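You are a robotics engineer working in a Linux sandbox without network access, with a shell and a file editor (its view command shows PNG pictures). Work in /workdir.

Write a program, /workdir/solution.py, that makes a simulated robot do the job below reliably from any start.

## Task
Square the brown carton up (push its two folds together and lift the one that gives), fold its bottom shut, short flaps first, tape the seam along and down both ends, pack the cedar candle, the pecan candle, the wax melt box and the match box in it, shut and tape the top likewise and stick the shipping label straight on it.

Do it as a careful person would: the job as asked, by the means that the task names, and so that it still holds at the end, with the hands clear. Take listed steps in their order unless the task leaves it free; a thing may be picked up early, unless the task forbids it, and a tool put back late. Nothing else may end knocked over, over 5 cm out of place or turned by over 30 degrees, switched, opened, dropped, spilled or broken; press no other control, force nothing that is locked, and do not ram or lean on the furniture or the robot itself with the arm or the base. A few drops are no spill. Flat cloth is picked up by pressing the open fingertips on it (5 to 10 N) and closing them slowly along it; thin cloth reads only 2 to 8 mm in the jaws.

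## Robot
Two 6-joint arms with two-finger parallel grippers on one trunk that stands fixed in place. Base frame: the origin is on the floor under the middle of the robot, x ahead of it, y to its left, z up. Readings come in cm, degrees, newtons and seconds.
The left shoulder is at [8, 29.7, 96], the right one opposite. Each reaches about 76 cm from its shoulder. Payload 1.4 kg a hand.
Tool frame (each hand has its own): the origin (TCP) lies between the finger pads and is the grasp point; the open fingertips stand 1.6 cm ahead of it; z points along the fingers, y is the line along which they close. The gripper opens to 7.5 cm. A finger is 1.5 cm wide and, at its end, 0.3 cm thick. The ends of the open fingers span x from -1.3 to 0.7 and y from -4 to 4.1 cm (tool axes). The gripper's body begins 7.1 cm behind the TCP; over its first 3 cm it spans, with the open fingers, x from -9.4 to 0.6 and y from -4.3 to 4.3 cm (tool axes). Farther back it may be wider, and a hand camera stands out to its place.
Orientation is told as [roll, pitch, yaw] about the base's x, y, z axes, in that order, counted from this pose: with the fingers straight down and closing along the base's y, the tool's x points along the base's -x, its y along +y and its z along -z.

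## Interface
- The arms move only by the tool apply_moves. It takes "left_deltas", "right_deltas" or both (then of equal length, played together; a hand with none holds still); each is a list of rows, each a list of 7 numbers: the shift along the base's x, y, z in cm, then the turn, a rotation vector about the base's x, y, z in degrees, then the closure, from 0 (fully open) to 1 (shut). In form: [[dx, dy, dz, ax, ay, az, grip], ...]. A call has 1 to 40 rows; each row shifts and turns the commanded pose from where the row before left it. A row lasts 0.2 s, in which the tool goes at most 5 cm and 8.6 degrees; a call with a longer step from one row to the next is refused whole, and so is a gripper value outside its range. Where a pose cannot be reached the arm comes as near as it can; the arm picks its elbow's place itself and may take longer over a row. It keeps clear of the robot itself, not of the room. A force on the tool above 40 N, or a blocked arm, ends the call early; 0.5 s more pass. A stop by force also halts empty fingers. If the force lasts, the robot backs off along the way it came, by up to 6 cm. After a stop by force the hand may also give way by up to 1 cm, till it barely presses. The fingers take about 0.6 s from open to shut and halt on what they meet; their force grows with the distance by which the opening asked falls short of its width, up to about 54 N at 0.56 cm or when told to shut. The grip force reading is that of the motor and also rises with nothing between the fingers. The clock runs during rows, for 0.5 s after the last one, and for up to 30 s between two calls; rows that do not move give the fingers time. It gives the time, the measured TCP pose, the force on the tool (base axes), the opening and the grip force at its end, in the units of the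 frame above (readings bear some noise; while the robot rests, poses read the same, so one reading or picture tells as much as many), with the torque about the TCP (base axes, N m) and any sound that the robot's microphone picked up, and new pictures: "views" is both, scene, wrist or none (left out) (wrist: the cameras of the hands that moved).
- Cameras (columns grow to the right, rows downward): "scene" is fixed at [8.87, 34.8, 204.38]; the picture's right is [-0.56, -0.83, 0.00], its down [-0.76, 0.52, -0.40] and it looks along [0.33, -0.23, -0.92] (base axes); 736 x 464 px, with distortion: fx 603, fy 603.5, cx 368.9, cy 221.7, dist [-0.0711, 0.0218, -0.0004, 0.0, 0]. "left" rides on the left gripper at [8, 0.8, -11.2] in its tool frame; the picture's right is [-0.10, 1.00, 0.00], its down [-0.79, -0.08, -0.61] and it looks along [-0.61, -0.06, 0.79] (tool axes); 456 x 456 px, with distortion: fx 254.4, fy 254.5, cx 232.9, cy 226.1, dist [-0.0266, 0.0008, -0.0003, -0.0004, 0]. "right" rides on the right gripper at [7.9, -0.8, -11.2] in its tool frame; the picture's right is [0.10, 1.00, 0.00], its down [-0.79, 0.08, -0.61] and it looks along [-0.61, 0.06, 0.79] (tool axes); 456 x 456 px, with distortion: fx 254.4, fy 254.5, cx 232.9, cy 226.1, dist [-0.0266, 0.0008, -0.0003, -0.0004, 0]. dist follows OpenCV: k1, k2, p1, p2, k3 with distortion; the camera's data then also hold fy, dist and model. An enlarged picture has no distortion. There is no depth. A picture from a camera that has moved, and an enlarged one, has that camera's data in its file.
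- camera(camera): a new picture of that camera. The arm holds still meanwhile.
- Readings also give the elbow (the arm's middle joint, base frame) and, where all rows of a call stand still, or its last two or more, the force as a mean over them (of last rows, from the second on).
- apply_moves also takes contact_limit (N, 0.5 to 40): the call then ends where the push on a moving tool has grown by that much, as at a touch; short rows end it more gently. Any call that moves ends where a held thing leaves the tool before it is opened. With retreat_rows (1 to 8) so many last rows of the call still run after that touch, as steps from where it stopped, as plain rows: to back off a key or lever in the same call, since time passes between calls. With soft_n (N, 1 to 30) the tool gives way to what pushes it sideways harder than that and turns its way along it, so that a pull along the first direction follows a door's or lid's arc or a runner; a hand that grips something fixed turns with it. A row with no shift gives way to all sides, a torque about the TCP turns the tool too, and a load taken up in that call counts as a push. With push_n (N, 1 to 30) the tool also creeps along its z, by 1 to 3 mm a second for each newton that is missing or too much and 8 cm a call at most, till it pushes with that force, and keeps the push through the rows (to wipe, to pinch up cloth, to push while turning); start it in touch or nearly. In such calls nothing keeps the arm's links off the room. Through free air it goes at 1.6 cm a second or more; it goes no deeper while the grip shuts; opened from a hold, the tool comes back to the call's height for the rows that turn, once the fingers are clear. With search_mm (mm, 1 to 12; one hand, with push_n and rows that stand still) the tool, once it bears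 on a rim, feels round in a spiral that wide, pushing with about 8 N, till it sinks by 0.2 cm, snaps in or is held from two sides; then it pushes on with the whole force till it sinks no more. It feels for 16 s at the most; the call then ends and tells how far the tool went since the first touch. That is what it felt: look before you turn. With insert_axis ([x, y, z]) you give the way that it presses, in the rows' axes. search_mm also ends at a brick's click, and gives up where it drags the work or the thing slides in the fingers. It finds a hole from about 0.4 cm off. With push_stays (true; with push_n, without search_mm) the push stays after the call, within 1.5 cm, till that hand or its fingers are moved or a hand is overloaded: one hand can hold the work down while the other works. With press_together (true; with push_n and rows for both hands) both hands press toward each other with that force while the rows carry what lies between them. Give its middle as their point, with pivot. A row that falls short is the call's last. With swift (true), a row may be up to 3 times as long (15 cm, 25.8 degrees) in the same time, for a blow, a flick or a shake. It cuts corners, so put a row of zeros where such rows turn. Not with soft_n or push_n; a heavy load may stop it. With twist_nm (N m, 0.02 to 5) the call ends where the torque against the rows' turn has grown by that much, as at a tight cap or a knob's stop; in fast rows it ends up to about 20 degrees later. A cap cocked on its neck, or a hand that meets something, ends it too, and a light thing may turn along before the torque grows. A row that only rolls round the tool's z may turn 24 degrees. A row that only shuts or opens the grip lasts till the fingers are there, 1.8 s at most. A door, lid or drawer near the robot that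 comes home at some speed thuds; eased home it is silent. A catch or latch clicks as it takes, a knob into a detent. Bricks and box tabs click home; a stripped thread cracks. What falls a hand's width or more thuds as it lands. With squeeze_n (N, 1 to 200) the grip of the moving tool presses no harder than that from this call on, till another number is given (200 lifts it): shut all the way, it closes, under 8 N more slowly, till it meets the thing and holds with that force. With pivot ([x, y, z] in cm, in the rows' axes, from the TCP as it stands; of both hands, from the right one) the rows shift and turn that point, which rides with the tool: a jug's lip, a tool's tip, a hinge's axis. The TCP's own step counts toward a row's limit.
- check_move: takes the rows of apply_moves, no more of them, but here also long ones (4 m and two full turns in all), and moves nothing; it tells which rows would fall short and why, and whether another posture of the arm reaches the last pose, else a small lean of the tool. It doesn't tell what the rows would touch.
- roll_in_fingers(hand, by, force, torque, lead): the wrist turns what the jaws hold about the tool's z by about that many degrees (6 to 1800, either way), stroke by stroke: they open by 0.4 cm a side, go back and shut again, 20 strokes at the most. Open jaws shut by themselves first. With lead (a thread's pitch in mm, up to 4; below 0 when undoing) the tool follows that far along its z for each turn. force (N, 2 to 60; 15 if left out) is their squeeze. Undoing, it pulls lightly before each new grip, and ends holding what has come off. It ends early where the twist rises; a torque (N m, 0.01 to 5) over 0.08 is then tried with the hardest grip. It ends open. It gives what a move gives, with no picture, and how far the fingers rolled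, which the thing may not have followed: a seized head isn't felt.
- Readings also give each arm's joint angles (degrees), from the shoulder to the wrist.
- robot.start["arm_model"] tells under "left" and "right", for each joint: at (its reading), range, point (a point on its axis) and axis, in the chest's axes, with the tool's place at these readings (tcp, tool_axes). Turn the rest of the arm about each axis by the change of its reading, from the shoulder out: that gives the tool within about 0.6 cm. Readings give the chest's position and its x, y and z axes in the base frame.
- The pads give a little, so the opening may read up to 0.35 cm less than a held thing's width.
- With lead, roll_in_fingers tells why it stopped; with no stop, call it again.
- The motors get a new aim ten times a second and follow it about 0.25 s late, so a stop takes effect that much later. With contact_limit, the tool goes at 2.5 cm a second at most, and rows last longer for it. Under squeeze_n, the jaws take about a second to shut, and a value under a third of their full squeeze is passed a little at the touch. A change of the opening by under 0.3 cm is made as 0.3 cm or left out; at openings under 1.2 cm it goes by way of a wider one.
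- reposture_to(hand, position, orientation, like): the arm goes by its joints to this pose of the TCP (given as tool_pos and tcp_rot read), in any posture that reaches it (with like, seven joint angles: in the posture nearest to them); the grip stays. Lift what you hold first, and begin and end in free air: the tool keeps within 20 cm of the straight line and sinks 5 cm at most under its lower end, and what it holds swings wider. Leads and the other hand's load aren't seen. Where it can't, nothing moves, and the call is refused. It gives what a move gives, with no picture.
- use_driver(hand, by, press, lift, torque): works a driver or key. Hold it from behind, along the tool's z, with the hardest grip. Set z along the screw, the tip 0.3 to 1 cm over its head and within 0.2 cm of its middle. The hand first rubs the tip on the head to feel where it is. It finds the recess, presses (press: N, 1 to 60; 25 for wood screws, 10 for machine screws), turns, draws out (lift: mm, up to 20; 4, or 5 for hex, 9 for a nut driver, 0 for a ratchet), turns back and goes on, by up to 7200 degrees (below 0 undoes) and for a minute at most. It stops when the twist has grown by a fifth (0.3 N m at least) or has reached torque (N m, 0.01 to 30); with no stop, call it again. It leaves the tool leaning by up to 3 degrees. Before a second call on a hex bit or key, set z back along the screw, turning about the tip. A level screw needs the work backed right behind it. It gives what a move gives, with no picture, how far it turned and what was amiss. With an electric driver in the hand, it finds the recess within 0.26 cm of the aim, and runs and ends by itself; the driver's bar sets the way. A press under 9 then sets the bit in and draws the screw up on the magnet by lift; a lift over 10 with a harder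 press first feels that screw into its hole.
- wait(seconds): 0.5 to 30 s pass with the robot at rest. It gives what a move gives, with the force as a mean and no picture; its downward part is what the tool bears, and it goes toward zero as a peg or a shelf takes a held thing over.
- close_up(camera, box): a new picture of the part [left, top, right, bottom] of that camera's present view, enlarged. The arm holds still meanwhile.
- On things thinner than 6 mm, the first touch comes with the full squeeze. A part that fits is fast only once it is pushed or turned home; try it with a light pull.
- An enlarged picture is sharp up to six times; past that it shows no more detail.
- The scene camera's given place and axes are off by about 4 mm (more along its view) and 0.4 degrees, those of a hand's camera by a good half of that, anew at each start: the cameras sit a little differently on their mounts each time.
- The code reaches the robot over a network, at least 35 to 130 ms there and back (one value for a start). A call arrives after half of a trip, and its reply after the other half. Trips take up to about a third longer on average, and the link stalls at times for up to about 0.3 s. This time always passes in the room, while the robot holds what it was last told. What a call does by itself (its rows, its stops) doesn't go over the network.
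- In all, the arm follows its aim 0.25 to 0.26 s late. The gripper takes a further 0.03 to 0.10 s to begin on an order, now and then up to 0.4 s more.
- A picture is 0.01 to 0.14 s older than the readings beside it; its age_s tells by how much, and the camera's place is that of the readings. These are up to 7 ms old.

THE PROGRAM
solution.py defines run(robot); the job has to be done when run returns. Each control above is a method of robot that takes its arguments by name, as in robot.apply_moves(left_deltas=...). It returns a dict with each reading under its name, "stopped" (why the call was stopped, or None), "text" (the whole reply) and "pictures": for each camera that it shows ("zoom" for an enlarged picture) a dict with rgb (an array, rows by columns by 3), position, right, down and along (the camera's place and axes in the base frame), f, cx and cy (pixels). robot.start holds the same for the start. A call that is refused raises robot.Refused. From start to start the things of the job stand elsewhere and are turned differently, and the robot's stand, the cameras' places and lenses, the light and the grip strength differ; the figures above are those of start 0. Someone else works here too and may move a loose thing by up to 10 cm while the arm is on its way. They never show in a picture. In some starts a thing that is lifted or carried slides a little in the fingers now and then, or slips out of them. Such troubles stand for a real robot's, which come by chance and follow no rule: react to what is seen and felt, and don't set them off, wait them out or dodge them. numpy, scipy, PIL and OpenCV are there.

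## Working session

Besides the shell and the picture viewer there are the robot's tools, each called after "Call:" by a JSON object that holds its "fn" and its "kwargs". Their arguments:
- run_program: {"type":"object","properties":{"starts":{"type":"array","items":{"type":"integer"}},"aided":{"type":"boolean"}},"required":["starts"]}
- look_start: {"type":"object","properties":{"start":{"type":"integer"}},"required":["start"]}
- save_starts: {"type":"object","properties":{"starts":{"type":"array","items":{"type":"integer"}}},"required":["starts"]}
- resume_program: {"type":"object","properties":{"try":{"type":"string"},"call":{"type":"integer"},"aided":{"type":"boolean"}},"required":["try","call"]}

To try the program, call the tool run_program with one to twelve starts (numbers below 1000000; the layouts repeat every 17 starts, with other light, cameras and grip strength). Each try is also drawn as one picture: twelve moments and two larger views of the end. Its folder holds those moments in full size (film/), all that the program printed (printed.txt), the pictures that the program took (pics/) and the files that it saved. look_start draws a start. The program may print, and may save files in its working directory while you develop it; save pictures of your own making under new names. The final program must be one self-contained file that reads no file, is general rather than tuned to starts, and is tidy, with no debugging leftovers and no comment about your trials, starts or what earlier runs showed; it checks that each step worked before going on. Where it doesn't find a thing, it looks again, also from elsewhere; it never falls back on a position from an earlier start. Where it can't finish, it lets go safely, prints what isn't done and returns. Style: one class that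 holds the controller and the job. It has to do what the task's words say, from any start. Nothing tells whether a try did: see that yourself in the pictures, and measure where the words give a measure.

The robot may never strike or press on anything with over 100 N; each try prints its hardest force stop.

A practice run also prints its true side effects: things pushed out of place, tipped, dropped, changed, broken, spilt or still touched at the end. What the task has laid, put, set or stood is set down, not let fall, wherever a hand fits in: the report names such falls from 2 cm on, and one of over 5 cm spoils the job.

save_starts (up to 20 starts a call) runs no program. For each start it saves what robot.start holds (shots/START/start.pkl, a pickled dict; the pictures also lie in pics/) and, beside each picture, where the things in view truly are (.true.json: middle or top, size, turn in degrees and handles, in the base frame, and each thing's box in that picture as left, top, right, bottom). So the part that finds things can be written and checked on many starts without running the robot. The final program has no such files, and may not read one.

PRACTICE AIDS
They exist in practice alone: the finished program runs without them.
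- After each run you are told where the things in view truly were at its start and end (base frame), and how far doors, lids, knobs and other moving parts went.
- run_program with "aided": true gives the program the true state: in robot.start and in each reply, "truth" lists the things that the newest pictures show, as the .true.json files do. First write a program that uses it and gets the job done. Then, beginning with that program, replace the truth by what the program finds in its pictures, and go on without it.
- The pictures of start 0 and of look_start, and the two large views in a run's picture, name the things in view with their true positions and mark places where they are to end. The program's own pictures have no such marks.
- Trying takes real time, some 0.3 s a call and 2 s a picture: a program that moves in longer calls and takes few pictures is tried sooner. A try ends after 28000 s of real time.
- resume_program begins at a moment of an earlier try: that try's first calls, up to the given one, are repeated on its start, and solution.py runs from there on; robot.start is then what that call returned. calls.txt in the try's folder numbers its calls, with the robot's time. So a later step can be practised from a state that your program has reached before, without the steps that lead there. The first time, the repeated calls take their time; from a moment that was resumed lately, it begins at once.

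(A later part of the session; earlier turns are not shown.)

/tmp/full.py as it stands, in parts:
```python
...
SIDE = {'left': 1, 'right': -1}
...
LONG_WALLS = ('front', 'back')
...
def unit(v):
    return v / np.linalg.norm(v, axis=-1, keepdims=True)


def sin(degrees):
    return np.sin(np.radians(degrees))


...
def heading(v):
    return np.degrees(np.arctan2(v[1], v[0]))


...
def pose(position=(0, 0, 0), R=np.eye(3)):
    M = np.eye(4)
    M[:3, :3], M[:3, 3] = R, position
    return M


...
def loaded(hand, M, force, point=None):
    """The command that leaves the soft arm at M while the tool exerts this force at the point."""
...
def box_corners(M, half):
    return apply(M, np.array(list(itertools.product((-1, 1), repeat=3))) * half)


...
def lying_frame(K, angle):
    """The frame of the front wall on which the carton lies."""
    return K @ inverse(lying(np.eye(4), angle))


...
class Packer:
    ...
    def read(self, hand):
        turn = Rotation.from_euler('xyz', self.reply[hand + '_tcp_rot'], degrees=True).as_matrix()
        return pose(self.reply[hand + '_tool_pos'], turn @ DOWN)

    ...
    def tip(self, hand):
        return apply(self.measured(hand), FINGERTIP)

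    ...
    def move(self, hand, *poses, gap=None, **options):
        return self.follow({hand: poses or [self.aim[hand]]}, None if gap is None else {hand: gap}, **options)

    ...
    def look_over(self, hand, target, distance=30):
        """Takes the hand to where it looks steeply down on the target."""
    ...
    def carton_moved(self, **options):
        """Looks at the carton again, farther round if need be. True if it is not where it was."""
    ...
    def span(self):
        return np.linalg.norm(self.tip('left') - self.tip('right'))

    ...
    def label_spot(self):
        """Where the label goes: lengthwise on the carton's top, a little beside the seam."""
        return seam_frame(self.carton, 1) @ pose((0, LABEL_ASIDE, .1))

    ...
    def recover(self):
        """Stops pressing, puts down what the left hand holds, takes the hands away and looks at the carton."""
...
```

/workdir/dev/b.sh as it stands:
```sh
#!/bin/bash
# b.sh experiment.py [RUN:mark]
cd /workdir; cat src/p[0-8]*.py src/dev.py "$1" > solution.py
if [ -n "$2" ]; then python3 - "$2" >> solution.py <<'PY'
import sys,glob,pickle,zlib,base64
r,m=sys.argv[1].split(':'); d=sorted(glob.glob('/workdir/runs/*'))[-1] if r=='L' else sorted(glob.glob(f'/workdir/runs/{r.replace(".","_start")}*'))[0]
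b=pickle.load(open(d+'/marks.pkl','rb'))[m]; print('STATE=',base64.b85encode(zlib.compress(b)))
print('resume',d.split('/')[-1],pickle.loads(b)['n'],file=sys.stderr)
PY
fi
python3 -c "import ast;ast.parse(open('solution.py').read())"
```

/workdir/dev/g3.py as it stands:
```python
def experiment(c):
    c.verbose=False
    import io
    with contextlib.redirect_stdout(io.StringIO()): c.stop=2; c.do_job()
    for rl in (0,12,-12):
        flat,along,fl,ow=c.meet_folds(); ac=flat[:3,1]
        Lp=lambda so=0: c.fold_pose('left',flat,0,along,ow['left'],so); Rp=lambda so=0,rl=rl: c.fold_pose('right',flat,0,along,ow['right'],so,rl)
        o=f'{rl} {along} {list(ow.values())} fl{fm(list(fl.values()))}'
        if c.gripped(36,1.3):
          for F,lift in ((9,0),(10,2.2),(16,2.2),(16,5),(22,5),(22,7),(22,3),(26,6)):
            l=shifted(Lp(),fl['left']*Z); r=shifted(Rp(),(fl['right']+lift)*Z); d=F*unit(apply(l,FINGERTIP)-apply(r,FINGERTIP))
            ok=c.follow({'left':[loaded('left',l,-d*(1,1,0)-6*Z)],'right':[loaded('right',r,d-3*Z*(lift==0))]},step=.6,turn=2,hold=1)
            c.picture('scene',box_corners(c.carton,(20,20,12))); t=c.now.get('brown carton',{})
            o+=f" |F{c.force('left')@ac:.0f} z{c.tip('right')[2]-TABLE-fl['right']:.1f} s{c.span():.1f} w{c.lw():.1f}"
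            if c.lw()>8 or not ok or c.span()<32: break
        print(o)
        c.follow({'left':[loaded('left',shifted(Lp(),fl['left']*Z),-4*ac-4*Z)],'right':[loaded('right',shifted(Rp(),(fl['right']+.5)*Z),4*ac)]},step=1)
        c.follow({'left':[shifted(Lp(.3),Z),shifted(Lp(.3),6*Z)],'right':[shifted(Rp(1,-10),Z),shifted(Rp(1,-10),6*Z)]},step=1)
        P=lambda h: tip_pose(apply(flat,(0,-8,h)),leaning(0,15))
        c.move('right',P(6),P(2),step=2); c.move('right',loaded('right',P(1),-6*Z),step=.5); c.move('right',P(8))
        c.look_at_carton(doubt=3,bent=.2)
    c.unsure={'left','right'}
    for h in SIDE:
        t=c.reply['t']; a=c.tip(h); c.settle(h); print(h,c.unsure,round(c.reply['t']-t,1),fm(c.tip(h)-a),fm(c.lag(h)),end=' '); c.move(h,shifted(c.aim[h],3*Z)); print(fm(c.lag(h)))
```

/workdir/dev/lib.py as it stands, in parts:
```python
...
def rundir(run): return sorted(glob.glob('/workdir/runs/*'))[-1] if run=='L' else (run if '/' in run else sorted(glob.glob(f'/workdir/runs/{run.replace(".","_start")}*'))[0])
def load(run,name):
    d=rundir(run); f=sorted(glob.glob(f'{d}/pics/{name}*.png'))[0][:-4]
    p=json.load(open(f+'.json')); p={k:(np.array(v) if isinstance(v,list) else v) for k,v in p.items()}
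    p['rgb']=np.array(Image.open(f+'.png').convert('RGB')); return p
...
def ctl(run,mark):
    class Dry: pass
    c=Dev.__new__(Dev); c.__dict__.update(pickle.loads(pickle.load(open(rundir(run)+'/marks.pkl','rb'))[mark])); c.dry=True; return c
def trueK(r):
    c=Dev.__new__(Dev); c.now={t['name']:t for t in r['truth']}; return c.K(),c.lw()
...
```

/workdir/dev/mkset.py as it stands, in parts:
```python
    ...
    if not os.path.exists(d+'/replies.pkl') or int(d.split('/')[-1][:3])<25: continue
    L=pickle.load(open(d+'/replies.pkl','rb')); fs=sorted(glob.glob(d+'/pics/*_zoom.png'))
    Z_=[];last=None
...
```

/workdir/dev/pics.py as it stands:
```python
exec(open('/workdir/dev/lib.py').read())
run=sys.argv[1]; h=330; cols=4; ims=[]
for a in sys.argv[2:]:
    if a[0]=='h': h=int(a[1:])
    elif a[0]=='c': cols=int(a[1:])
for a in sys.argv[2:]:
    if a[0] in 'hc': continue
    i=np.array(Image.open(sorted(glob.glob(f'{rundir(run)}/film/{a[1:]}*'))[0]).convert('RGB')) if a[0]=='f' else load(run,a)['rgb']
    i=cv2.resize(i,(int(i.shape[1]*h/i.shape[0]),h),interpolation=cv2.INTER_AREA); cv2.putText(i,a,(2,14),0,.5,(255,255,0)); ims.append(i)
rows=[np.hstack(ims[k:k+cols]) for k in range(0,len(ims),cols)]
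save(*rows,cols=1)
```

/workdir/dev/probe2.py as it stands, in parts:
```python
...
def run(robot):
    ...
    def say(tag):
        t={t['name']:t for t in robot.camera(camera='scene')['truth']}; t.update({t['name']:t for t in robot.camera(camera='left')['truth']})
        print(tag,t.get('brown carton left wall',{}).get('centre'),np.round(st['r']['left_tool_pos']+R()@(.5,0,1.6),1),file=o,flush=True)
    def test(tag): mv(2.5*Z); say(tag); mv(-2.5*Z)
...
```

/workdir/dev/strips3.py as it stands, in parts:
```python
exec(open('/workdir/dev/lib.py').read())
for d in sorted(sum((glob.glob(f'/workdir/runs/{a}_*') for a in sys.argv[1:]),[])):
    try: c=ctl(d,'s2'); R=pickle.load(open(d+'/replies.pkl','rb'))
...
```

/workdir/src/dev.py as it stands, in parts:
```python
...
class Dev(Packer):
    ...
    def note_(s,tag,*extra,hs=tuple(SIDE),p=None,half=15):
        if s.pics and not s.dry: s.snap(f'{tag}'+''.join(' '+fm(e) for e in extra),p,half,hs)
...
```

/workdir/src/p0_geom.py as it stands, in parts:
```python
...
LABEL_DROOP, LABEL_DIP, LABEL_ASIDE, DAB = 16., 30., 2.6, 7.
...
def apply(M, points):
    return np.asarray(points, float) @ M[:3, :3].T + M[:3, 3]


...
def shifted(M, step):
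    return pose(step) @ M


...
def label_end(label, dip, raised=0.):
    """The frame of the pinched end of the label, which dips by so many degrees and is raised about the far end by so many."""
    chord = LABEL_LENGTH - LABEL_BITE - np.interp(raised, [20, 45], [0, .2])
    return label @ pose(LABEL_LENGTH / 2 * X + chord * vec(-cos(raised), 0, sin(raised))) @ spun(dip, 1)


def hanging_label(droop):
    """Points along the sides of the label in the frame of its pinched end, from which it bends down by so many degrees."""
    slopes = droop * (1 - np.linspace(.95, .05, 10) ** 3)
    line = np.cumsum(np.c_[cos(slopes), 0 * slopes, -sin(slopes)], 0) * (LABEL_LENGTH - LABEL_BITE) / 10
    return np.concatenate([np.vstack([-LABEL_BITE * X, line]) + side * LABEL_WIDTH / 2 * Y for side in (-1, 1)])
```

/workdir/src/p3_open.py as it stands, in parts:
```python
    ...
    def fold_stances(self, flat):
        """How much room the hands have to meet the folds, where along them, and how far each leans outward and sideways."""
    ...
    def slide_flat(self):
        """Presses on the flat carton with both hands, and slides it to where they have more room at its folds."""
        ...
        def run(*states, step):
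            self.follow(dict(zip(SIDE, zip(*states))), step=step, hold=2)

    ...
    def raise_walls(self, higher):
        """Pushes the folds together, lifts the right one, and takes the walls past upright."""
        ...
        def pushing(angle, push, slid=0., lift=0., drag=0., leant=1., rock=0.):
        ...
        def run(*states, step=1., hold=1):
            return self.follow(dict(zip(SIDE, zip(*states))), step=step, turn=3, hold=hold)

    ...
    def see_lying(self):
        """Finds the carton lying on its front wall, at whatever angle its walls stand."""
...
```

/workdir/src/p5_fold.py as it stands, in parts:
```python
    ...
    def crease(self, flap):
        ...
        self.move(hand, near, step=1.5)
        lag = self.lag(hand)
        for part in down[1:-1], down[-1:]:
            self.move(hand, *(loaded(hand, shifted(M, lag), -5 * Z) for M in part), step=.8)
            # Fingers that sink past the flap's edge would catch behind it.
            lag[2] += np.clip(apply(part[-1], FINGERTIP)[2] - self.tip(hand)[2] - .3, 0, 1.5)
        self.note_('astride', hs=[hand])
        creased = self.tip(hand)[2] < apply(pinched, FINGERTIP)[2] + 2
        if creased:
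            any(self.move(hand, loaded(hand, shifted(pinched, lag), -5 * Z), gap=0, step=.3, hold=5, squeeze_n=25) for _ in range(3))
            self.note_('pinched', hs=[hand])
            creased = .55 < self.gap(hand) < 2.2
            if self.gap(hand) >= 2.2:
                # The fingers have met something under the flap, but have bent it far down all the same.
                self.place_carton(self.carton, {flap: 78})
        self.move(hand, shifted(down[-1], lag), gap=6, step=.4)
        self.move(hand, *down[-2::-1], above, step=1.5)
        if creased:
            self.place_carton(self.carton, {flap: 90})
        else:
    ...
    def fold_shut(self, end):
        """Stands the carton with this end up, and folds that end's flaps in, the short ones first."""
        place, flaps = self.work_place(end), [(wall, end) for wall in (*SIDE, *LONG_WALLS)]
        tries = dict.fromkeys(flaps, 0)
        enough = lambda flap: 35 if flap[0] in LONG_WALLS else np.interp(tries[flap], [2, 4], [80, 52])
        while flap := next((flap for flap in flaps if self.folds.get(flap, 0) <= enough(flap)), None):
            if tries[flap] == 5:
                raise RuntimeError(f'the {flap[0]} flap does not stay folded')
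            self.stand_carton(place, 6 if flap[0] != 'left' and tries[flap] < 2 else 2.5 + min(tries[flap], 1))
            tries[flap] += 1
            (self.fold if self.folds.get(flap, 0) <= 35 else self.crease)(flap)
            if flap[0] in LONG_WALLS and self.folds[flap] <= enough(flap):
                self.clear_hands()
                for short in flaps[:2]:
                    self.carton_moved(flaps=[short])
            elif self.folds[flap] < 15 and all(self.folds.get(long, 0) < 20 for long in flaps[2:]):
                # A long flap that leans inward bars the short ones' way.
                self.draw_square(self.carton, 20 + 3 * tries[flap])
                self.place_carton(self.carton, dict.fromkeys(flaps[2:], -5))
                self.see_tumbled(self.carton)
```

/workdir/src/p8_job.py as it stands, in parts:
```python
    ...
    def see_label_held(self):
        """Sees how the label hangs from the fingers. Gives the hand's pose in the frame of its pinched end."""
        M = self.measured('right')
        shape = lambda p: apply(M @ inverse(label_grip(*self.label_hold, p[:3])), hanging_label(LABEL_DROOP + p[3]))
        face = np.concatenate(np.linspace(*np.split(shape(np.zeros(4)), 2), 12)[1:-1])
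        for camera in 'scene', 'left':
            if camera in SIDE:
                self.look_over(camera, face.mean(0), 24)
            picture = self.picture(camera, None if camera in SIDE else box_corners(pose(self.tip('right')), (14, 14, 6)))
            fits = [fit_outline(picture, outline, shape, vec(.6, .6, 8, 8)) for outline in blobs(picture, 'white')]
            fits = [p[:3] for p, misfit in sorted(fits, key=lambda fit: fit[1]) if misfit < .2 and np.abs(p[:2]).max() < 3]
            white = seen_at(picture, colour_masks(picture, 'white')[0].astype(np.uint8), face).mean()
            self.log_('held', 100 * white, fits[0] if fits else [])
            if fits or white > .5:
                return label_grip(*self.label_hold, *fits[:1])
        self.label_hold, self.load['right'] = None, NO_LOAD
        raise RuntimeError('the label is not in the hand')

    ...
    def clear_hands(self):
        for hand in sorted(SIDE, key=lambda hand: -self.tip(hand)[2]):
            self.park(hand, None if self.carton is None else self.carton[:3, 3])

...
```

```bash
cd /workdir && grep -n "def hanging_label" -A9 src/p0_geom.py; grep -n "def label_grip" -A5 src/p0_geom.py; grep -n "def fit_outline" -A16 src/p0_vis.py; cat > /tmp/b.py <<'E'
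exec(open('/workdir/dev/lib.py').read())
import re
for d in sorted(glob.glob('runs/10[013]_*'),key=lambda d:int(d[-3:])%17):
    txt=open(d+'/log.txt',errors='ignore').read()
    if 'label lies' not in txt: continue
    L=pickle.load(open(d+'/replies.pkl','rb')); L={r['n']:r for r in L}
    c=ctl(d,'s13'); n0=ctl(d,'s12').n
    cam=[L[k]['pic']['position'] for k in range(n0,c.n) if 'pic' in L.get(k,{})]
    cam=max(cam,key=lambda p:p[2])
    E=shifted(label_end(c.label_spot(),LABEL_DIP,45),4*Z)
    P=apply(E,hanging_label(LABEL_DROOP)); nrm=np.linalg.svd(P-P.mean(0))[2][2]; v=np.array(cam)-P.mean(0)
    print('L',int(d[-3:])%17,d[-3:],f'{np.degrees(np.arcsin(abs(nrm@v)/np.linalg.norm(v))):.0f}',*re.findall(r'<held: ([^>]*)>',txt),*re.findall(r'<label lies: ([^>]*)>',txt))
E
python3 /tmp/b.py
```

```text
523:def hanging_label(droop):
524-    """Points along the sides of the label in the frame of its pinched end, from which it bends down by so many degrees."""
525-    slopes = droop * (1 - np.linspace(.95, .05, 10) ** 3)
526-    line = np.cumsum(np.c_[cos(slopes), 0 * slopes, -sin(slopes)], 0) * (LABEL_LENGTH - LABEL_BITE) / 10
527-    return np.concatenate([np.vstack([-LABEL_BITE * X, line]) + side * LABEL_WIDTH / 2 * Y for side in (-1, 1)])
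512:def label_grip(roll, turn, slid=(0, 0, 0)):
513-    """The tool's pose in the frame of the label's pinched end. Slid: how far it has shifted along and across, and turned."""
514-    return pose((*slid[:2], 0)) @ spun(turn + slid[2]) @ tip_pose(np.zeros(3), axes(X, roll * Y))
515-
516-
517-def label_end(label, dip, raised=0.):
181:def fit_outline(picture, outline, build, spread):
182-    """The parameters for which the convex shape that build makes of them has this outline, and the misfit in cm."""
183-    middle = unit(unit(outline).mean(0))
184-    frame = axes(middle, picture['right'])
185-    ways = frame[:, :2] @ np.array([cos(np.arange(0, 360, 15)), sin(np.arange(0, 360, 15))])
186-    extent = lambda d: (d / (d @ middle)[:, None] @ ways).max(0)
187-    distance = (build(np.zeros(len(spread))).mean(0) - picture['position']) @ middle
188-    misfit = lambda p: (extent(build(p[1:] * spread) - picture['position']) - extent(outline)) * distance + .06 * p[0]
189-    p = least_squares(lambda p: np.r_[misfit(p) / .12, p], np.zeros(len(spread) + 1), diff_step=1e-3, max_nfev=15).x
190-    return p[1:] * spread, np.sqrt(np.mean(misfit(p) ** 2))
191-
192-
193-def sightings(picture, colour, shape):
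194-    """The places, turned about the vertical, at which a patch of this colour fits the shape, each with its misfit in cm."""
195-    size = cv2.contourArea(cv2.convexHull(shape[:, :2].astype(np.float32)))
196-    for outline in blobs(picture, colour):
197-        if outline[:, 2].max() > -.3:
L 0 204 49 [85] 0.3 0.1 0.4 [0.1 0.3 0.0]-0 0.0
L 1 205 34 [83] -0.2 0.3 2.9 [-0.4 0.1 0.0]-0 0.0
L 2 189 7 [32]  [85]  [-0.6 -0.4 0.0]0 0.0
L 2 206 38 [87] 0.4 0.1 0.7 [0.1 -0.3 0.0]-0 0.0
L 3 224 41 [88] 0.2 0.3 1.3 [0.0 0.3 0.0]1 0.0
L 3 207 44 [87] 0.1 0.3 1.4 [-0.1 0.4 0.0]1 0.0
L 4 208 42 [91] -0.1 0.5 0.3 [-0.2 0.2 0.0]1 0.0
L 5 209 33 [88] 0.4 0.0 0.9 [-0.2 0.2 0.0]1 0.0
L 5 226 9 [95] -0.2 0.5 -6.1 [-0.6 -0.2 0.0]-5 0.0
L 6 210 34 [100] 0.0 -0.2 1.1 [-0.1 0.2 0.0]-0 0.0
L 7 211 40 [87] 0.5 -0.1 1.9 [-0.2 0.1 0.0]1 0.0
L 8 212 32 [88] -0.4 -0.2 -0.8 [-0.3 0.0 0.0]1 0.0
L 9 213 29 [86] -0.1 0.0 1.0 [-0.2 0.0 0.0]0 0.0
L 10 214 35 [86] 0.1 0.1 0.2 [-0.4 0.0 0.0]0 0.0
L 11 215 35 [85] 0.1 0.2 1.9 [-0.3 0.2 0.0]1 0.0
L 12 199 34 [97] 0.1 0.0 0.4 [-0.3 -0.3 0.0]1 0.0
L 13 217 23 [91] 0.1 0.2 -0.1 [-0.2 0.0 0.0]-0 0.0
L 14 218 36 [88]  [-0.5 -0.1 0.0]1 0.0
L 14 201 31 [86]  [-0.6 -0.2 0.0]0 0.0
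L 15 202 37 [97] 0.1 0.0 -0.1 [-0.1 0.0 0.0]1 0.0
L 16 203 36 [85] 0.3 0.4 0.9 [0.0 0.1 0.0]0 0.0
```

```bash
cd /workdir && python3 - <<'E'
import re
p='src/p8_job.py'; s=open(p).read()
s=s.replace("""        for camera in 'scene', 'left':
            if camera in SIDE:
                self.look_over(camera, face.mean(0), 24)
            picture = self.picture(camera, None if camera in SIDE else box_corners(pose(self.tip('right')), (14, 14, 6)))
""","""        middle, normal = face.mean(0), np.linalg.svd(face - face.mean(0))[2][2]
        for camera in 'scene', 'left':
            if camera in SIDE:
                self.look_over(camera, middle, 24)
            picture = self.picture(camera, None if camera in SIDE else box_corners(pose(self.tip('right')), (14, 14, 6)))
            edge_on = abs(unit(picture['position'] - middle) @ normal) < sin(20)
            if edge_on and camera == 'scene':
                continue
""")
open(p,'w').write(s)
p='src/p5_fold.py'; s=open(p).read()
s=s.replace("""        if creased:
            any(self.move(hand, loaded(hand, shifted(pinched, lag), -5 * Z), gap=0, step=.3, hold=5, squeeze_n=25) for _ in range(3))
""","""        if creased:
            squeeze = 25 if flap[1] > 0 else 36
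            any(self.move(hand, loaded(hand, shifted(pinched, lag), -5 * Z), gap=0, step=.3, hold=5, squeeze_n=squeeze) for _ in range(3))
""")
s=s.replace("""            if flap[0] in LONG_WALLS and self.folds[flap] <= enough(flap):
                self.clear_hands()
                for short in flaps[:2]:
                    self.carton_moved(flaps=[short])
            elif self.folds[flap] < 15 and all(self.folds.get(long, 0) < 20 for long in flaps[2:]):
""","""            long_ones_open = all(self.folds.get(long, 0) < 20 for long in flaps[2:])
            if flap[0] in LONG_WALLS and self.folds[flap] <= enough(flap):
                # A short flap that has sprung back bars the long ones' way.
                self.clear_hands()
                for short in flaps[:2]:
                    self.carton_moved(flaps=[short])
                    self.folds[short] -= 8 * long_ones_open
            elif self.folds[flap] < 15 and long_ones_open:
""")
open(p,'w').write(s)
E
cat src/p3_open.py
```

```text
    # ---- squaring the carton up

    def best(self, options, score, what):
        """The option with the highest score, which is its room in cm."""
        room, choice = max(((score(option), k) for k, option in enumerate(options)))
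        self.log_(what, options[choice] if 'square' not in what else [], room)
        if room < -1.5:
            raise RuntimeError(f'no room to {what}')
        return options[choice]

    def fold_pose(self, hand, flat, angle, along, outward, lean=None, standoff=0.):
        """The pose of a shut hand with the edge of its fingertips in the crease of its fold, the short walls at this angle."""
        if hand == 'left':
            point = (along, LENGTH / 2 + standoff + np.interp(angle, [0, 60], [.3, .7]), np.interp(angle, [80, 95], [0, .5]))
            usual = -np.clip(angle - 66, 34, 50)
        else:
            point, usual = (along, -LENGTH / 2 - WIDTH * cos(angle) - standoff - .3, WIDTH * sin(angle)), 15
        return tip_pose(apply(flat, point), leaning(heading(flat[:, 0]), outward, usual if lean is None else lean))

    def opening_place(self, flat):
        """Where the carton has room to be bent over, and to be taken up after it has slid to the right meanwhile."""
        def room(frame):
            clear = min(self.clear_of(plate_points(carton_plates(lying(frame, a), angle=a))) for a in (70, OVERBEND))
            hands = [self.room(hand, [self.fold_pose(hand, frame, angle, 0, 26 - 4 * SIDE[hand]) for angle in (90, 125)], 0,
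                               ('arm', 'table', 'carton')) for hand in SIDE]
            beside = self.clear_of(apply(frame, vec((0, -LENGTH / 2 - 4, 5))))
            return min(2, clear, *hands) + .25 * min(beside - 6, 0) - .03 * np.linalg.norm(frame[:2, 3] - (middle, 0))
        middle = np.clip(44, self.edge + 11, self.bench[0] + 3)
        frames = [pose((middle + x, self.bench[1] + y, TABLE), rot(Z, yaw)) for x in (-3, 0, 3)
                  for y in (-5, -3, -1, 1, 4) for yaw in (-6, heading(flat[:, 0]) / 2)]
        return self.best(frames, room, 'open the carton')

    def fold_stances(self, flat):
        """How much room the hands have to meet the folds, where along them, and how far each leans outward and sideways."""
        def room(hand, along, stance):
            entry = self.fold_pose(hand, flat, 0, along, *stance, ENTRY_GAP)
            awkward = np.abs(vec(along, *stance) - (0, 10, FOLD_LEANS[hand][0])) @ (.03, .015, .03)
            return min(.6, self.room(hand, [shifted(entry, 6 * Z), entry], 0, ('arm', 'table', 'carton'))) - awkward

        def best(along):
            found = {hand: max((room(hand, along, stance), stance) for stance in itertools.product((0, 10, 20, 30), FOLD_LEANS[hand]))
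                     for hand in SIDE}
            return min(min(found.values())[0], clear), along, {hand: stance for hand, (_, stance) in found.items()}

        pushed = lying(flat @ pose(-2 * ENTRY_GAP * Y), FLAT)
        clear = box_gap(np.insert(plate_points(carton_plates(pushed, angle=FLAT)), 3, 0, axis=1), self.world['feeder'])
        return max(map(best, (-3, 0, 3)))

    def slide_flat(self):
        """Presses on the flat carton with both hands, and slides it to where they have more room at its folds."""
        def room(frame):
            K = lying(frame, FLAT)
            clear = self.clear_of(plate_points(carton_plates(K, angle=FLAT)))
            return min(self.fold_stances(frame)[0] if clear > 0 else clear - 2, K[0, 3] - self.edge - 8) - .01 * apart(frame, flat)

        def pressing(frame, rise=0., force=np.zeros(3)):
            return [loaded(hand, tip_pose(apply(frame, (0, 9 * side - WIDTH / 2, 2 * CARD + rise)), leaning(0, 20, -12 * side)), force)
                    for hand, side in SIDE.items()]

        def run(*states, step):
            self.follow(dict(zip(SIDE, zip(*states))), step=step, hold=2)

        for _ in self.till_still(hands=SIDE, bent=.2):
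            for hand, M in zip(SIDE, pressing(lying_frame(self.carton, self.angle), 4 + WIDTH * sin(self.angle))):
                self.travel(hand, M, gap=0)
        flat = lying_frame(self.carton, self.angle)
        goal = self.best([pose(self.bench + (x, y, 0), rot(Z, yaw)) @ pose(WIDTH / 2 * Y) for x in (-6, -3, 0) for y in (-1, 1, 3, 5)
                          for yaw in (-8, 0, 8)], room, 'reach the folds')
        self.place_carton(lying(goal, FLAT), angle=FLAT)
        force = 2.5 * unit(self.carton[:3, 3] - lying(flat, FLAT)[:3, 3]) - 6 * Z
        run(pressing(flat), pressing(flat, 0, -6 * Z), step=.45)
        self.note_('pressed')
        run(pressing(flat, 0, force), pressing(goal, 0, force), step=.7)
        self.note_('slid')
        run(pressing(goal), pressing(goal, 5), step=1)
        self.see_lying()

    def meet_folds(self, higher):
        """Feels for the table beside each fold, raises the right fingertips, and pushes the carton against them.

        Higher: how far above the crease they are to meet it.
        """
        at = lambda hand, standoff=ENTRY_GAP: self.fold_pose(hand, flat, 0, along, *stances[hand], standoff)
        if self.angle < 5:
            self.place_carton(lying(lying_frame(self.carton, self.angle), FLAT), angle=FLAT)
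        for _ in self.till_still(hands=SIDE, bent=.2):
            flat = lying_frame(self.carton, self.angle)
            room, along, stances = self.fold_stances(flat)
            self.log_('stances', [along, *stances['left'], *stances['right']], room)
            if room < -1:
                raise RuntimeError('no room to reach the folds')
            for hand in SIDE:
                self.travel(hand, shifted(at(hand), 7 * Z), gap=0)
        flat = lying_frame(self.carton, self.angle)
        across, lean = flat[:3, 1], stances['right'][1]
        self.follow({hand: [shifted(at(hand), 3 * Z)] for hand in SIDE}, step=1.5)
        places = {hand: shifted(at(hand), self.lag(hand) * (1, 1, 0)) for hand in SIDE}
        self.follow({hand: [shifted(M, 3 * Z), shifted(M, -1.2 * Z)] for hand, M in places.items()}, step=.45, hold=2)
        floor = {hand: np.clip(self.tip(hand)[2] - TABLE, -1.2, 1.2) for hand in SIDE}
        height = WIDTH * sin(self.angle) + CARD + higher - .6 * sin(max(lean, 0))
        self.move('right', shifted(places['right'], (floor['right'] + .3) * Z), step=.5)
        for _ in range(8):
            missing = TABLE + floor['right'] + height - self.tip('right')[2]
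            if abs(missing) < .08:
                break
            self.move('right', shifted(self.aim['right'], .7 * missing * Z), step=.3)
        self.log_('raised', missing * 100, list(floor.values()))
        shift = (self.tip('right') - apply(at('right', 0), FINGERTIP)) @ across - WIDTH * (1 - cos(self.angle))
        flat = shifted(flat, shift * across)
        stand = shifted(at('left', 0), floor['left'] * Z)
        self.move('left', loaded('left', stand, -2 * across - 2 * Z), loaded('left', stand, -7 * across - 3 * Z), step=.5, hold=2)
        if (slack := self.span() - LENGTH - WIDTH * cos(self.angle)) > .4:
            self.move('right', loaded('right', shifted(self.aim['right'], min(slack, 2) * across), 3 * across), step=.4, hold=2)
            flat = shifted(flat, min(slack, 2) * across)
        self.log_('met', [100 * (self.tip(h)[2] - TABLE - floor[h]) for h in SIDE], self.span())
        return flat, along, floor, stances

    def span(self):
        return np.linalg.norm(self.tip('left') - self.tip('right'))

    def raise_walls(self, higher):
        """Pushes the folds together, lifts the right one, and takes the walls past upright."""
        flat, along, floor, stances = self.meet_folds(higher)
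        goal = self.opening_place(flat)

        def pushing(angle, push, slid=0., lift=0., drag=0., leant=1., rock=0.):
            frame = blend(flat, goal, slid)
            outward = {'left': np.interp(slid, [0, 1], [stances['left'][0], 22]),
                       'right': np.interp(angle, [15, 75], [stances['right'][0], 30])}
            left, right = (shifted(blend(self.fold_pose(hand, frame, angle, along, *stances[hand]),
                                         self.fold_pose(hand, frame, angle, along, outward[hand]), leant), floor[hand] * Z)
                           for hand in SIDE)
            right = shifted(turned(right, apply(right, FINGERTIP), frame[:3, 0], rock), lift * Z)
            force = push * unit(apply(left, FINGERTIP) - apply(right, FINGERTIP))
            extra = drag * unit(goal[:3, 3] - flat[:3, 3]) - np.interp(angle, [75, 90], [1 if drag else 6, 0]) * Z
            return loaded('left', left, extra - force * (1, 1, 0)), loaded('right', right, force)

        def run(*states, step=1., hold=1):
            return self.follow(dict(zip(SIDE, zip(*states))), step=step, turn=3, hold=hold)

        def opens():
            run(pushing(FLAT, 7, lift=.6, leant=0), pushing(FLAT, 7, lift=3, leant=.3), pushing(FLAT, 8, lift=4), step=.6)
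            for push, lift, rocks in ((15, 4, [0]), (20, 3, [0]), (24, 3, [0, -12, 6])):
                pushes = [pushing(FLAT, push, lift=lift, rock=rock) for rock in rocks]
                if not (self.gripped(35.5, 1.6) and run(*pushes, step=.6, hold=2) and self.gripped(34.5, 2.5)):
                    break
                run(pushing(30, 14), pushing(45, 10), step=.7)
                self.log_('45', push, [self.span(), self.tip('right')[2] - TABLE])
                if self.gripped(30.6, 3.5) and self.tip('right')[2] > TABLE + 7:
                    return True
            return False

        if (self.gripped(LENGTH + WIDTH + .3, 1.2) and opens()
                and run(pushing(60, 7.5), pushing(75, 6), pushing(95, 5)) and self.gripped(24.5, 3)
                and run(pushing(95, 5, .05, drag=2), pushing(95, 5, 1, drag=2)) and self.gripped(24, 3.5)):
            run(pushing(110, 5, 1), pushing(124, 5, 1), hold=3)
            self.note_(124, self.span())
            run(pushing(110, 2, 1), pushing(95, 1, 1), pushing(80, 0, 1), step=1.5)
            self.place_carton(lying(goal, 80), angle=80)
        elif self.gripped(35.5, 1.4):
            run(pushing(FLAT, 6, lift=.5, leant=0), pushing(FLAT, 2, lift=.5, leant=0))
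        else:
            self.follow({hand: [self.measured(hand)] for hand in SIDE}, step=1)
        aside = flat[:3, 1] * (.7 if self.span() > 28 else 3.5)
        self.follow({hand: [shifted(self.measured(hand) if self.span() > 28 else self.aim[hand], SIDE[hand] * aside * far + rise * Z)
                            for far, rise in ((1, .7), (1.6, 7))] for hand in SIDE})

    def see_lying(self):
        """Finds the carton lying on its front wall, at whatever angle its walls stand."""
        flat, found = lying_frame(self.carton, self.angle), []
        for angle in (self.angle, FLAT, 30, 60, 85):
            self.place_carton(lying(flat, angle), angle=angle)
            found.append((self.look_at_carton(doubt=12 if found else 4, bent=8), self.carton, self.angle))
            if found[0][0] > GOOD_FIT + .12:
                return
            for hand in SIDE:
                self.park(hand, flat[:3, 3])
        match, K, angle = max(found, key=lambda sight: sight[0])
        self.place_carton(K, angle=angle)
        if match < POOR_FIT:
            raise RuntimeError('the carton is lost from sight')

    def gripped(self, span, slack):
        """Whether the two hands' fingertips are so far apart."""
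        return abs(self.span() - span) < slack

    def bend_over(self, farthest):
        """Presses on top of the lying carton and takes it over to the farthest angle."""
        angle, flat = self.angle, lying_frame(self.carton, self.angle)
        way, across = np.sign(farthest - angle), flat[:3, 1]

        def on_top(at, press, push=0., lift=0.):
            point = apply(flat, (0, 4 - LENGTH / 2 - WIDTH * cos(at), WIDTH * sin(at) + 2 * CARD + lift))
            return loaded('right', tip_pose(point, leaning(heading(flat[:, 0]), 22, 0)), way * push * across - press * Z)

        def pressing(at):
            past = way * (at - 90)
            return on_top(at, np.interp(past, [-15, 0, 30, 60], [6, 9, 8, 6]), np.interp(past, [-15, 10, 40], [2.5, 3, 0]))

        self.park('left', flat[:3, 3])
        self.travel('right', on_top(angle, 0, lift=4), gap=2)
        self.move('right', on_top(angle, 4, 1), step=1)
        upright, top = 90 + 3 * way, self.tip('right')[2] + WIDTH * (1 - sin(angle))
        self.move('right', *map(pressing, np.linspace(angle, upright, 4)[1:]), step=1, hold=0)
        self.log_('upright', [], self.tip('right')[2] - top)
        if self.tip('right')[2] > top - 1.2 or self.dry:
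            self.move('right', *map(pressing, np.linspace(upright, farthest, 7)[1:]), step=1, hold=3)
            self.note_('bent')
            self.move('right', *(on_top(90 + part * (farthest - 90), 3 * part) for part in (.75, .5, .25, .1)), step=1, hold=0)
        self.move('right', on_top(90, 0, lift=4), step=1)
        self.place_carton(lying(flat, 88), angle=88)

    def open_carton(self):
        """Raises the carton's walls till it can be bent over. One that is only half open is pressed flat again first."""
        heights = [.12, .12, .25, 0]
        while self.angle < 64:
            if not heights:
                raise RuntimeError('the carton does not open')
            for enough in (.1, -.3):
                if self.angle > 22 or self.fold_stances(lying_frame(self.carton, self.angle))[0] < enough:
                    self.slide_flat()
            self.raise_walls(heights.pop(0))
            self.see_lying()

    def square_up(self):
        """Opens the flat carton, and bends it so far over that it springs back square."""
        farthest = 124
        for _ in range(4):
            self.open_carton()
            if abs(self.angle - 90) < 2.5:
                return
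            farthest = min(farthest + 1.5 * (90 - self.angle), 155) if self.angle < 90 else 72 - 1.5 * (self.angle - 90)
            self.bend_over(farthest)
            if self.look_at_carton(doubt=3, bent=6) < GOOD_FIT:
                self.see_lying()
        if abs(self.angle - 90) > 6:
            raise RuntimeError('the carton does not stay square')
```

```bash
cd /workdir && cat > /tmp/c.py <<'E'
exec(open('/workdir/dev/lib.py').read())
d=rundir(sys.argv[1])
L=pickle.load(open(d+'/replies.pkl','rb')); L={r['n']:r for r in L}
c=ctl(d,'s3')
for a in sys.argv[2:]:
    lo,hi=map(int,a.split('-'))
    for k in range(lo,hi+1):
        r=L.get(k)
        if not r or 'left_tool_pos' not in r: continue
        c.reply=r; o=''
        if r.get('truth'):
            K,w=trueK(r)
            if K is not None: o=f'w{w:.0f} K{np.round(K[:3,3],1)} x{heading(K[:3,0]):.0f}'
        print(k,np.round(c.tip('left'),1),np.round(c.tip('right'),1),f'{c.span():.1f}',o)
    print()
E
python3 /tmp/c.py 101.204 74-79 158-163 201-206; python3 /tmp/c.py 103.224 58-70; ls runs/102_start224/pics | grep zoom.png | sort -n | awk -F_ '$1>50 && $1<330' | sed 's/_zoom.png//' | tr '\n' ' '
```

```text
74 [41.7 13.9 76.1] [43.1 -4.7 90.6] 23.6 w99 K[47.   5.  83.7] x98
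75 [39.5  6.5 76.4] [ 41.  -11.2  90.3] 22.5 w104 K[45.  -1.7 83.8] x99
76 [40.4  7.7 76.7] [40.  -5.7 87.5] 17.2 w130 K[45.1  0.6 83.1] x95
77 [40.2  7.9 76. ] [ 41.6 -16.2  90.1] 28.0 w80 K[46.8 -4.5 83.5] x91
78 [38.  14.5 80.8] [ 41.6 -22.   96.4] 39.9 w76 K[ 46.5 -12.2  86.7] x92

158 [39.9 16.1 76.1] [39.2 -3.2 89.7] 23.6 w96 K[43.2  7.  84.4] x92
159 [40.6  6.8 76.8] [ 39.9 -11.9  89.2] 22.4 w103 K[43.7 -1.7 84.9] x95
160 [41.   8.3 76.5] [39.8 -7.4 86.6] 18.6 w125 K[43.8  1.1 83.1] x94
161 [40.9  8.5 76. ] [ 41.1 -16.5  89.9] 28.6 w78 K[44.2 -3.6 83.5] x95
162 [40.7 10.  82.2] [ 40.9 -17.7  96.3] 31.1 w65 K[44.4 -5.1 83. ] x95

201 [40.7 18.2 76.2] [39.3 -1.  89.9] 23.7 w95 K[43.6  9.  84.9] x90
202 [40.8  6.9 76.8] [ 39.7 -11.8  89.6] 22.7 w100 K[43.6 -1.7 85.2] x93
203 [41.3  8.5 76.6] [39.6 -7.7 86.6] 19.1 w118 K[43.8  1.3 83.4] x91
204 [41.1  8.7 76. ] [ 40.4 -16.6  90.1] 28.9 w76 K[44.  -3.7 83.4] x93
205 [40.9  9.9 82.3] [ 40.1 -17.9  96.5] 31.3 w58 K[44.  -5.8 82.5] x93

58 [41.4 10.8 76.8] [41.3 -7.3 90.5] 22.7 w105 K[45.7  2.  83.8] x95
59 [42.4 11.9 77. ] [40.9 -1.7 87.8] 17.4 w134 K[46.2  4.2 83.1] x91
60 [42.  11.8 76.4] [ 41.9 -12.   90.7] 27.8 w85 K[46.5 -0.5 83.6] x93
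61 [41.3 18.3 81.2] [ 40.6 -17.9  96.5] 39.3 w76 K[46.6 -1.5 83.4] x93
63 [27.2 37.4 99.1] [ 40.6 -17.9  96.5] 57.0 w76 K[46.6 -1.5 83.4] x93
64 [27.2 37.4 99.1] [46.5 -9.8 94.8] 51.2 w76 K[46.5 -1.5 83.4] x93
65 [27.2 37.4 99.1] [45.9 -9.7 90.8] 51.4 w76 K[46.6 -1.6 83.4] x93
66 [27.2 37.4 99.1] [45.6 -4.2 91.1] 46.2 w98 K[46.4  1.2 83.6] x93
67 [27.2 37.4 99.1] [45.   3.1 86.9] 40.5 w135 K[46.   4.2 81.5] x93
68 [27.2 37.4 99.1] [45.8 -4.4 91. ] 46.5 w103 K[46.2  0.7 83.5] x93
69 [27.2 37.4 99.1] [46.  -6.2 94.1] 47.7 w88 K[46.3 -1.2 83.6] x93

053 081 088 092 101 109 132 136 144 153 178 181 189 198 219 222 230 238 259 264 267 275 283 304 312 317 328 
```

```bash
cd /workdir && cat > /tmp/d.py <<'E'
exec(open('/workdir/dev/lib.py').read())
for d in sorted(sum((glob.glob(f'runs/{a}_*') for a in sys.argv[1:]),[])):
    L=pickle.load(open(d+'/replies.pkl','rb')); L={r['n']:r for r in L}
    c=ctl(d,'s3'); out=[]
    for k in range(40,c.n):
        r=L.get(k)
        if not r or 'left_tool_pos' not in r or 'pic' in r: continue
        c.reply=r
        if c.span()<21 and c.tip('right')[2]>82 and c.tip('left')[2]<79.5:
            w=lambda j: trueK(L[j]) if L.get(j,{}).get('truth') else (None,0)
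            K,a=w(k)
            out.append(f'#{k} s{c.span():.1f} w{a:.0f} z{K[2,3] if K is not None else 0:.1f}>{w(k+2)[1]:.0f}')
    print(d[-3:],c.n,' | '.join(out))
E
python3 /tmp/d.py 100 101 103; python3 dev/pics.py 102.224 053_ 081_ 088_ 109_ 132_ 153_ 178_ 219_ 259_ 304_ h260 c5
```

```text
189 80 #69 s17.6 w135 z83.4>79
199 82 #71 s17.6 w131 z83.0>75
200 73 #59 s17.9 w135 z82.8>79
201 83 #72 s17.6 w135 z82.9>80
202 94 #83 s17.7 w134 z83.1>78
203 70 #59 s17.8 w134 z83.6>78
205 70 #59 s17.4 w135 z83.1>79
213 80 #62 s17.6 w135 z83.0>79
204 454 #76 s17.2 w130 z83.1>76 | #91 s18.5 w2 z78.4>13 | #92 s18.0 w2 z78.3>13 | #123 s19.9 w111 z83.8>54 | #160 s18.6 w125 z83.1>65 | #203 s19.1 w118 z83.4>58 | #240 s18.7 w121 z83.7>60 | #277 s18.1 w124 z82.7>72 | #320 s19.6 w114 z83.6>55 | #363 s19.1 w121 z83.2>60 | #400 s18.2 w126 z83.2>67 | #443 s17.9 w127 z83.8>68
206 86 #73 s17.9 w135 z83.6>78
207 69 #58 s17.6 w135 z83.4>78
208 76 #58 s17.8 w135 z83.6>86 | #59 s18.0 w135 z83.6>86
209 70 #59 s17.5 w135 z83.2>79
210 86 #70 s17.6 w135 z83.0>79
211 71 #60 s18.1 w135 z82.8>79
212 77 #59 s17.4 w135 z83.0>78
214 81 #69 s17.5 w134 z83.2>76
215 82 #71 s17.3 w134 z83.2>78
217 82 #60 s17.7 w135 z82.9>79
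218 88 #76 s17.5 w135 z82.9>79
224 70 #59 s17.4 w134 z83.1>76
226 71 #58 s17.6 w135 z83.2>79
230 81 #63 s17.6 w135 z82.9>79
```

View /workdir/dev/o.png

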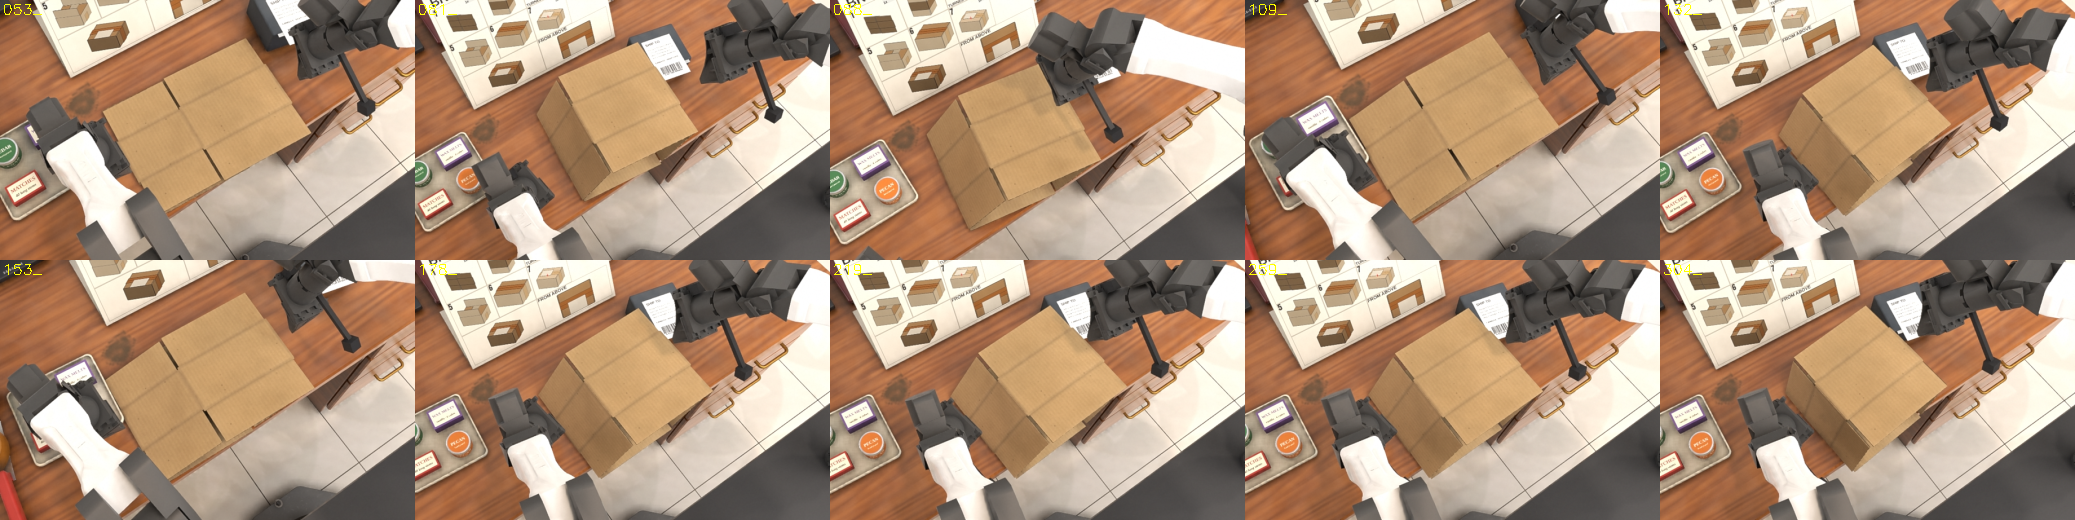

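```bash
cd /workdir && python3 - <<'E'
p='src/p3_open.py'; s=open(p).read()
s=s.replace("""            self.note_(124, self.span())
""","""            self.note_(124, self.span())
            if self.angle > 10 or self.span() > 18.1:
                # Fingertips that sit beside the creases have farther to go.
                run(pushing(135, 5, 1), hold=3)
""")
open(p,'w').write(s)
E
cat > dev/e1.py <<'E'
def experiment(c):
    c.recover()
    for k in range(3):
        for enough in (.1,-.3):
            if c.angle > 22 or c.fold_stances(lying_frame(c.carton, c.angle))[0] < enough: c.slide_flat()
        c.raise_walls([.12,.25,0][k]); c.see_lying(); print('\nRESULT',c.angle)
E
dev/b.sh dev/e1.py 101.204:e1; grep -n "QUIET\|def skip_\|pics=" src/dev.py | cut -c1-200
```

```text
13:    pics=False; verbose=True
21:    def skip_(s,k): return k<s.upto or k>=s.stop
131:        with (contextlib.redirect_stdout(open('log.txt','w',buffering=1)) if globals().get('QUIET') and not c.dry else contextlib.nullcontext()): experiment(c)resume 101_start204 323
```

Call:
{"fn": "resume_program", "kwargs": {"try": "101_start204", "call": 323, "aided": true}}

```text
start 204: the program ran to its end; ended at 849 s after 121 calls; force stops 4, the hardest at 44 N; side effects: none; picture: runs/104_start204/film.png
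truly, at the start (base frame, cm): brown carton middle [46.5, 7.2, 76.2], turned -90.0 degrees; cedar candle middle [57.5, 34.5, 78.3], turned -90.0 degrees; brown carton inside top [42.0, 7.2, 83.6], turned -90.0 degrees; pecan candle middle [49.7, 25.5, 78.3], turned -90.0 degrees; wax melt box middle [57.7, 25.5, 77.8], turned -90.0 degrees; match box middle [49.5, 34.6, 77.5], turned -90.0 degrees; shipping label middle [50.9, -29.5, 83.5], turned -90.0 degrees; brown carton back bottom flap middle [37.7, -7.3, 77.1], turned to 0.0 degrees (shut 90.0, open 0.0); brown carton front bottom flap middle [37.7, 7.2, 76.2], turned to 0.0 degrees (shut 90.0, open 0.0); brown carton left bottom flap middle [38.1, 10.5, 76.8], turned to 0.0 degrees (shut 90.0, open 0.0); brown carton back wall middle [46.5, -7.3, 77.1], turned to 178.0 degrees (shut 90.0, open 0.0); brown carton left wall middle [46.5, 10.5, 76.8], turned to 2.0 degrees (shut 90.0, open 0.0); teal t-shirt middle [44.1, 68.9, 79.1], its own corners (two of the hem, then the upper outer ends) [[40.9, 67.8, 76.9], [43.5, 67.1, 76.1], [49.9, 60.3, 76.1], [41.4, 78.9, 76.2]], the middle of its top edge [48.5, 70.6, 76.2], 21% lying open; brown carton back top flap middle [55.3, -7.3, 77.1], turned to 0.0 degrees (shut 90.0, open 0.0); red tape gun middle [50.0, 48.5, 78.9], turned 0.0 degrees; brown carton front top flap middle [55.3, 7.2, 76.2], turned to 0.0 degrees (shut 90.0, open 0.0)
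truly, at the end (base frame, cm): brown carton middle [43.8, -2.5, 76.2], turned -85.0 degrees; cedar candle middle [59.0, 37.8, 78.3], turned -94.0 degrees; pecan candle middle [50.6, 29.3, 78.3], turned -94.0 degrees; wax melt box middle [58.6, 28.8, 77.8], turned -94.0 degrees; match box middle [51.0, 38.4, 77.5], turned -94.0 degrees; shipping label middle [50.9, -29.5, 83.5], turned -90.0 degrees; brown carton left wall middle [43.0, 7.2, 83.6], turned to 82.4 degrees (shut 90.0, open 0.0); brown carton left bottom flap middle [34.6, 6.5, 83.6], turned to 0.0 degrees (shut 90.0, open 0.0); brown carton left top flap middle [51.3, 8.0, 83.6], turned to -0.4 degrees (shut 90.0, open 0.0); brown carton back bottom flap middle [35.3, -5.1, 91.0], turned to -0.6 degrees (shut 90.0, open 0.0); brown carton right bottom flap middle [36.5, -14.7, 83.5], turned to 1.2 degrees (shut 90.0, open 0.0); brown carton back wall middle [44.0, -4.4, 90.9], turned to 97.6 degrees (shut 90.0, open 0.0); brown carton right wall middle [44.8, -14.1, 83.5], turned to 82.4 degrees (shut 90.0, open 0.0); brown carton front bottom flap middle [35.1, -3.2, 76.2], turned to 1.0 degrees (shut 90.0, open 0.0); brown carton front top flap middle [52.5, -1.7, 76.2], turned to 0.8 degrees (shut 90.0, open 0.0); brown carton back top flap middle [52.7, -3.6, 90.9], turned to 0.2 degrees (shut 90.0, open 0.0)
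truly, parts that move: brown carton back bottom flap turns from 90 (shut) to 0 (open) degrees: 0 at the start, -1 to 0.3 on the way, -0.6 at the end; brown carton front bottom flap turns from 90 (shut) to 0 (open) degrees: 0 at the start, 0 to 2.1 on the way, 1 at the end; brown carton left bottom flap turns from 90 (shut) to 0 (open) degrees: 0 at the start, -1.6 to 4.5 on the way, 0 at the end; brown carton back wall turns from 90 (shut) to 0 (open) degrees: 178 at the start, 45 to 178 on the way, 97.6 at the end; brown carton left wall turns from 90 (shut) to 0 (open) degrees: 2 at the start, 2 to 135 on the way, 82.4 at the end; brown carton back top flap turns from 90 (shut) to 0 (open) degrees: 0 at the start, 0 to 0.2 on the way, 0.2 at the end; brown carton front top flap turns from 90 (shut) to 0 (open) degrees: 0 at the start, 0 to 1 on the way, 0.8 at the end; brown carton left top flap turns from 90 (shut) to 0 (open) degrees: 0 at the start, -0.5 to 0 on the way, -0.4 at the end
#327 saw q0.92/1  err[0.0 -0.1 -0.1]-0,-0 | 
#332 saw q0.84/3  err[0.0 -0.1 0.0]-0,0 | 
<reach the folds: [43.5 6.1 76.0]-8 0.5> #339 saw q0.79/3  err[0.1 0.1 0.0]-0,0 | w16 K[43.3 1.8 78.5] x83
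<stances: [-3 10 -27 10 10] 0.4> #347 saw q0.77/3  err[0.1 -0.1 -0.1]0,-0 | w19 K[43.3 1.9 78.8]
<raised: [3] 0.0 -0.2> <met: [15 488] 34.9> <open the carton: [44.0 -3.1 76.0]-3 1.9> <45: [15] 28.2 11.0> #365 saw q0.90/1  err[0.1 -0.1 -0.1]0,-0 | w81 K[44.2 -3.7 83.6] x91

RESULT 80.36253924838155
#371 saw q0.86/3  err[0.0 -0.1 -0.1]0,-1 | K[44.2 -3.6 83.6]
<reach the folds: [43.5 6.1 76.0]-8 0.5> #378 saw q0.89/3  err[0.0 0.0 0.0]-0,0 | w16 K[43.9 7.0 78.3] x87
<stances: [-3 10 -27 10 10] 0.5> #386 saw q0.86/3  err[0.0 -0.1 -0.1]-0,-1 | w19 K[43.9 7.1 78.7]
<raised: [2] 0.0 -0.2> <met: [6 496] 34.9> <open the carton: [44.0 -3.1 76.0]-2 1.9> <45: [15] 28.7 10.4> #405 saw q0.90/1  err[0.0 -0.1 0.0]-0,0 | w81 K[44.0 -3.5 83.6] x95

RESULT 81.38009184341884
#411 saw q0.88/3  err[0.0 -0.1 0.0]-0,-0 | K[44.0 -3.4 83.6]
<reach the folds: [43.5 6.1 76.0]-8 0.5> #418 saw q0.89/3  err[0.0 0.0 0.0]-0,0 | w16 K[43.9 6.9 78.3] x89
<stances: [-3 10 -27 10 10] 0.5> #426 saw q0.86/3  err[0.0 -0.1 -0.1]-0,-0 | w18 K[43.9 7.0 78.7]
<raised: [3] 0.0 -0.3> <met: [24 472] 34.9> <open the carton: [44.0 -3.1 76.0]-1 1.9> <45: [15] 28.4 10.5> #444 saw q0.89/1  err[0.0 -0.1 0.0]-0,-1 | w82 K[43.9 -3.4 83.6] x95

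RESULT 81.81407654689566
real 333
```

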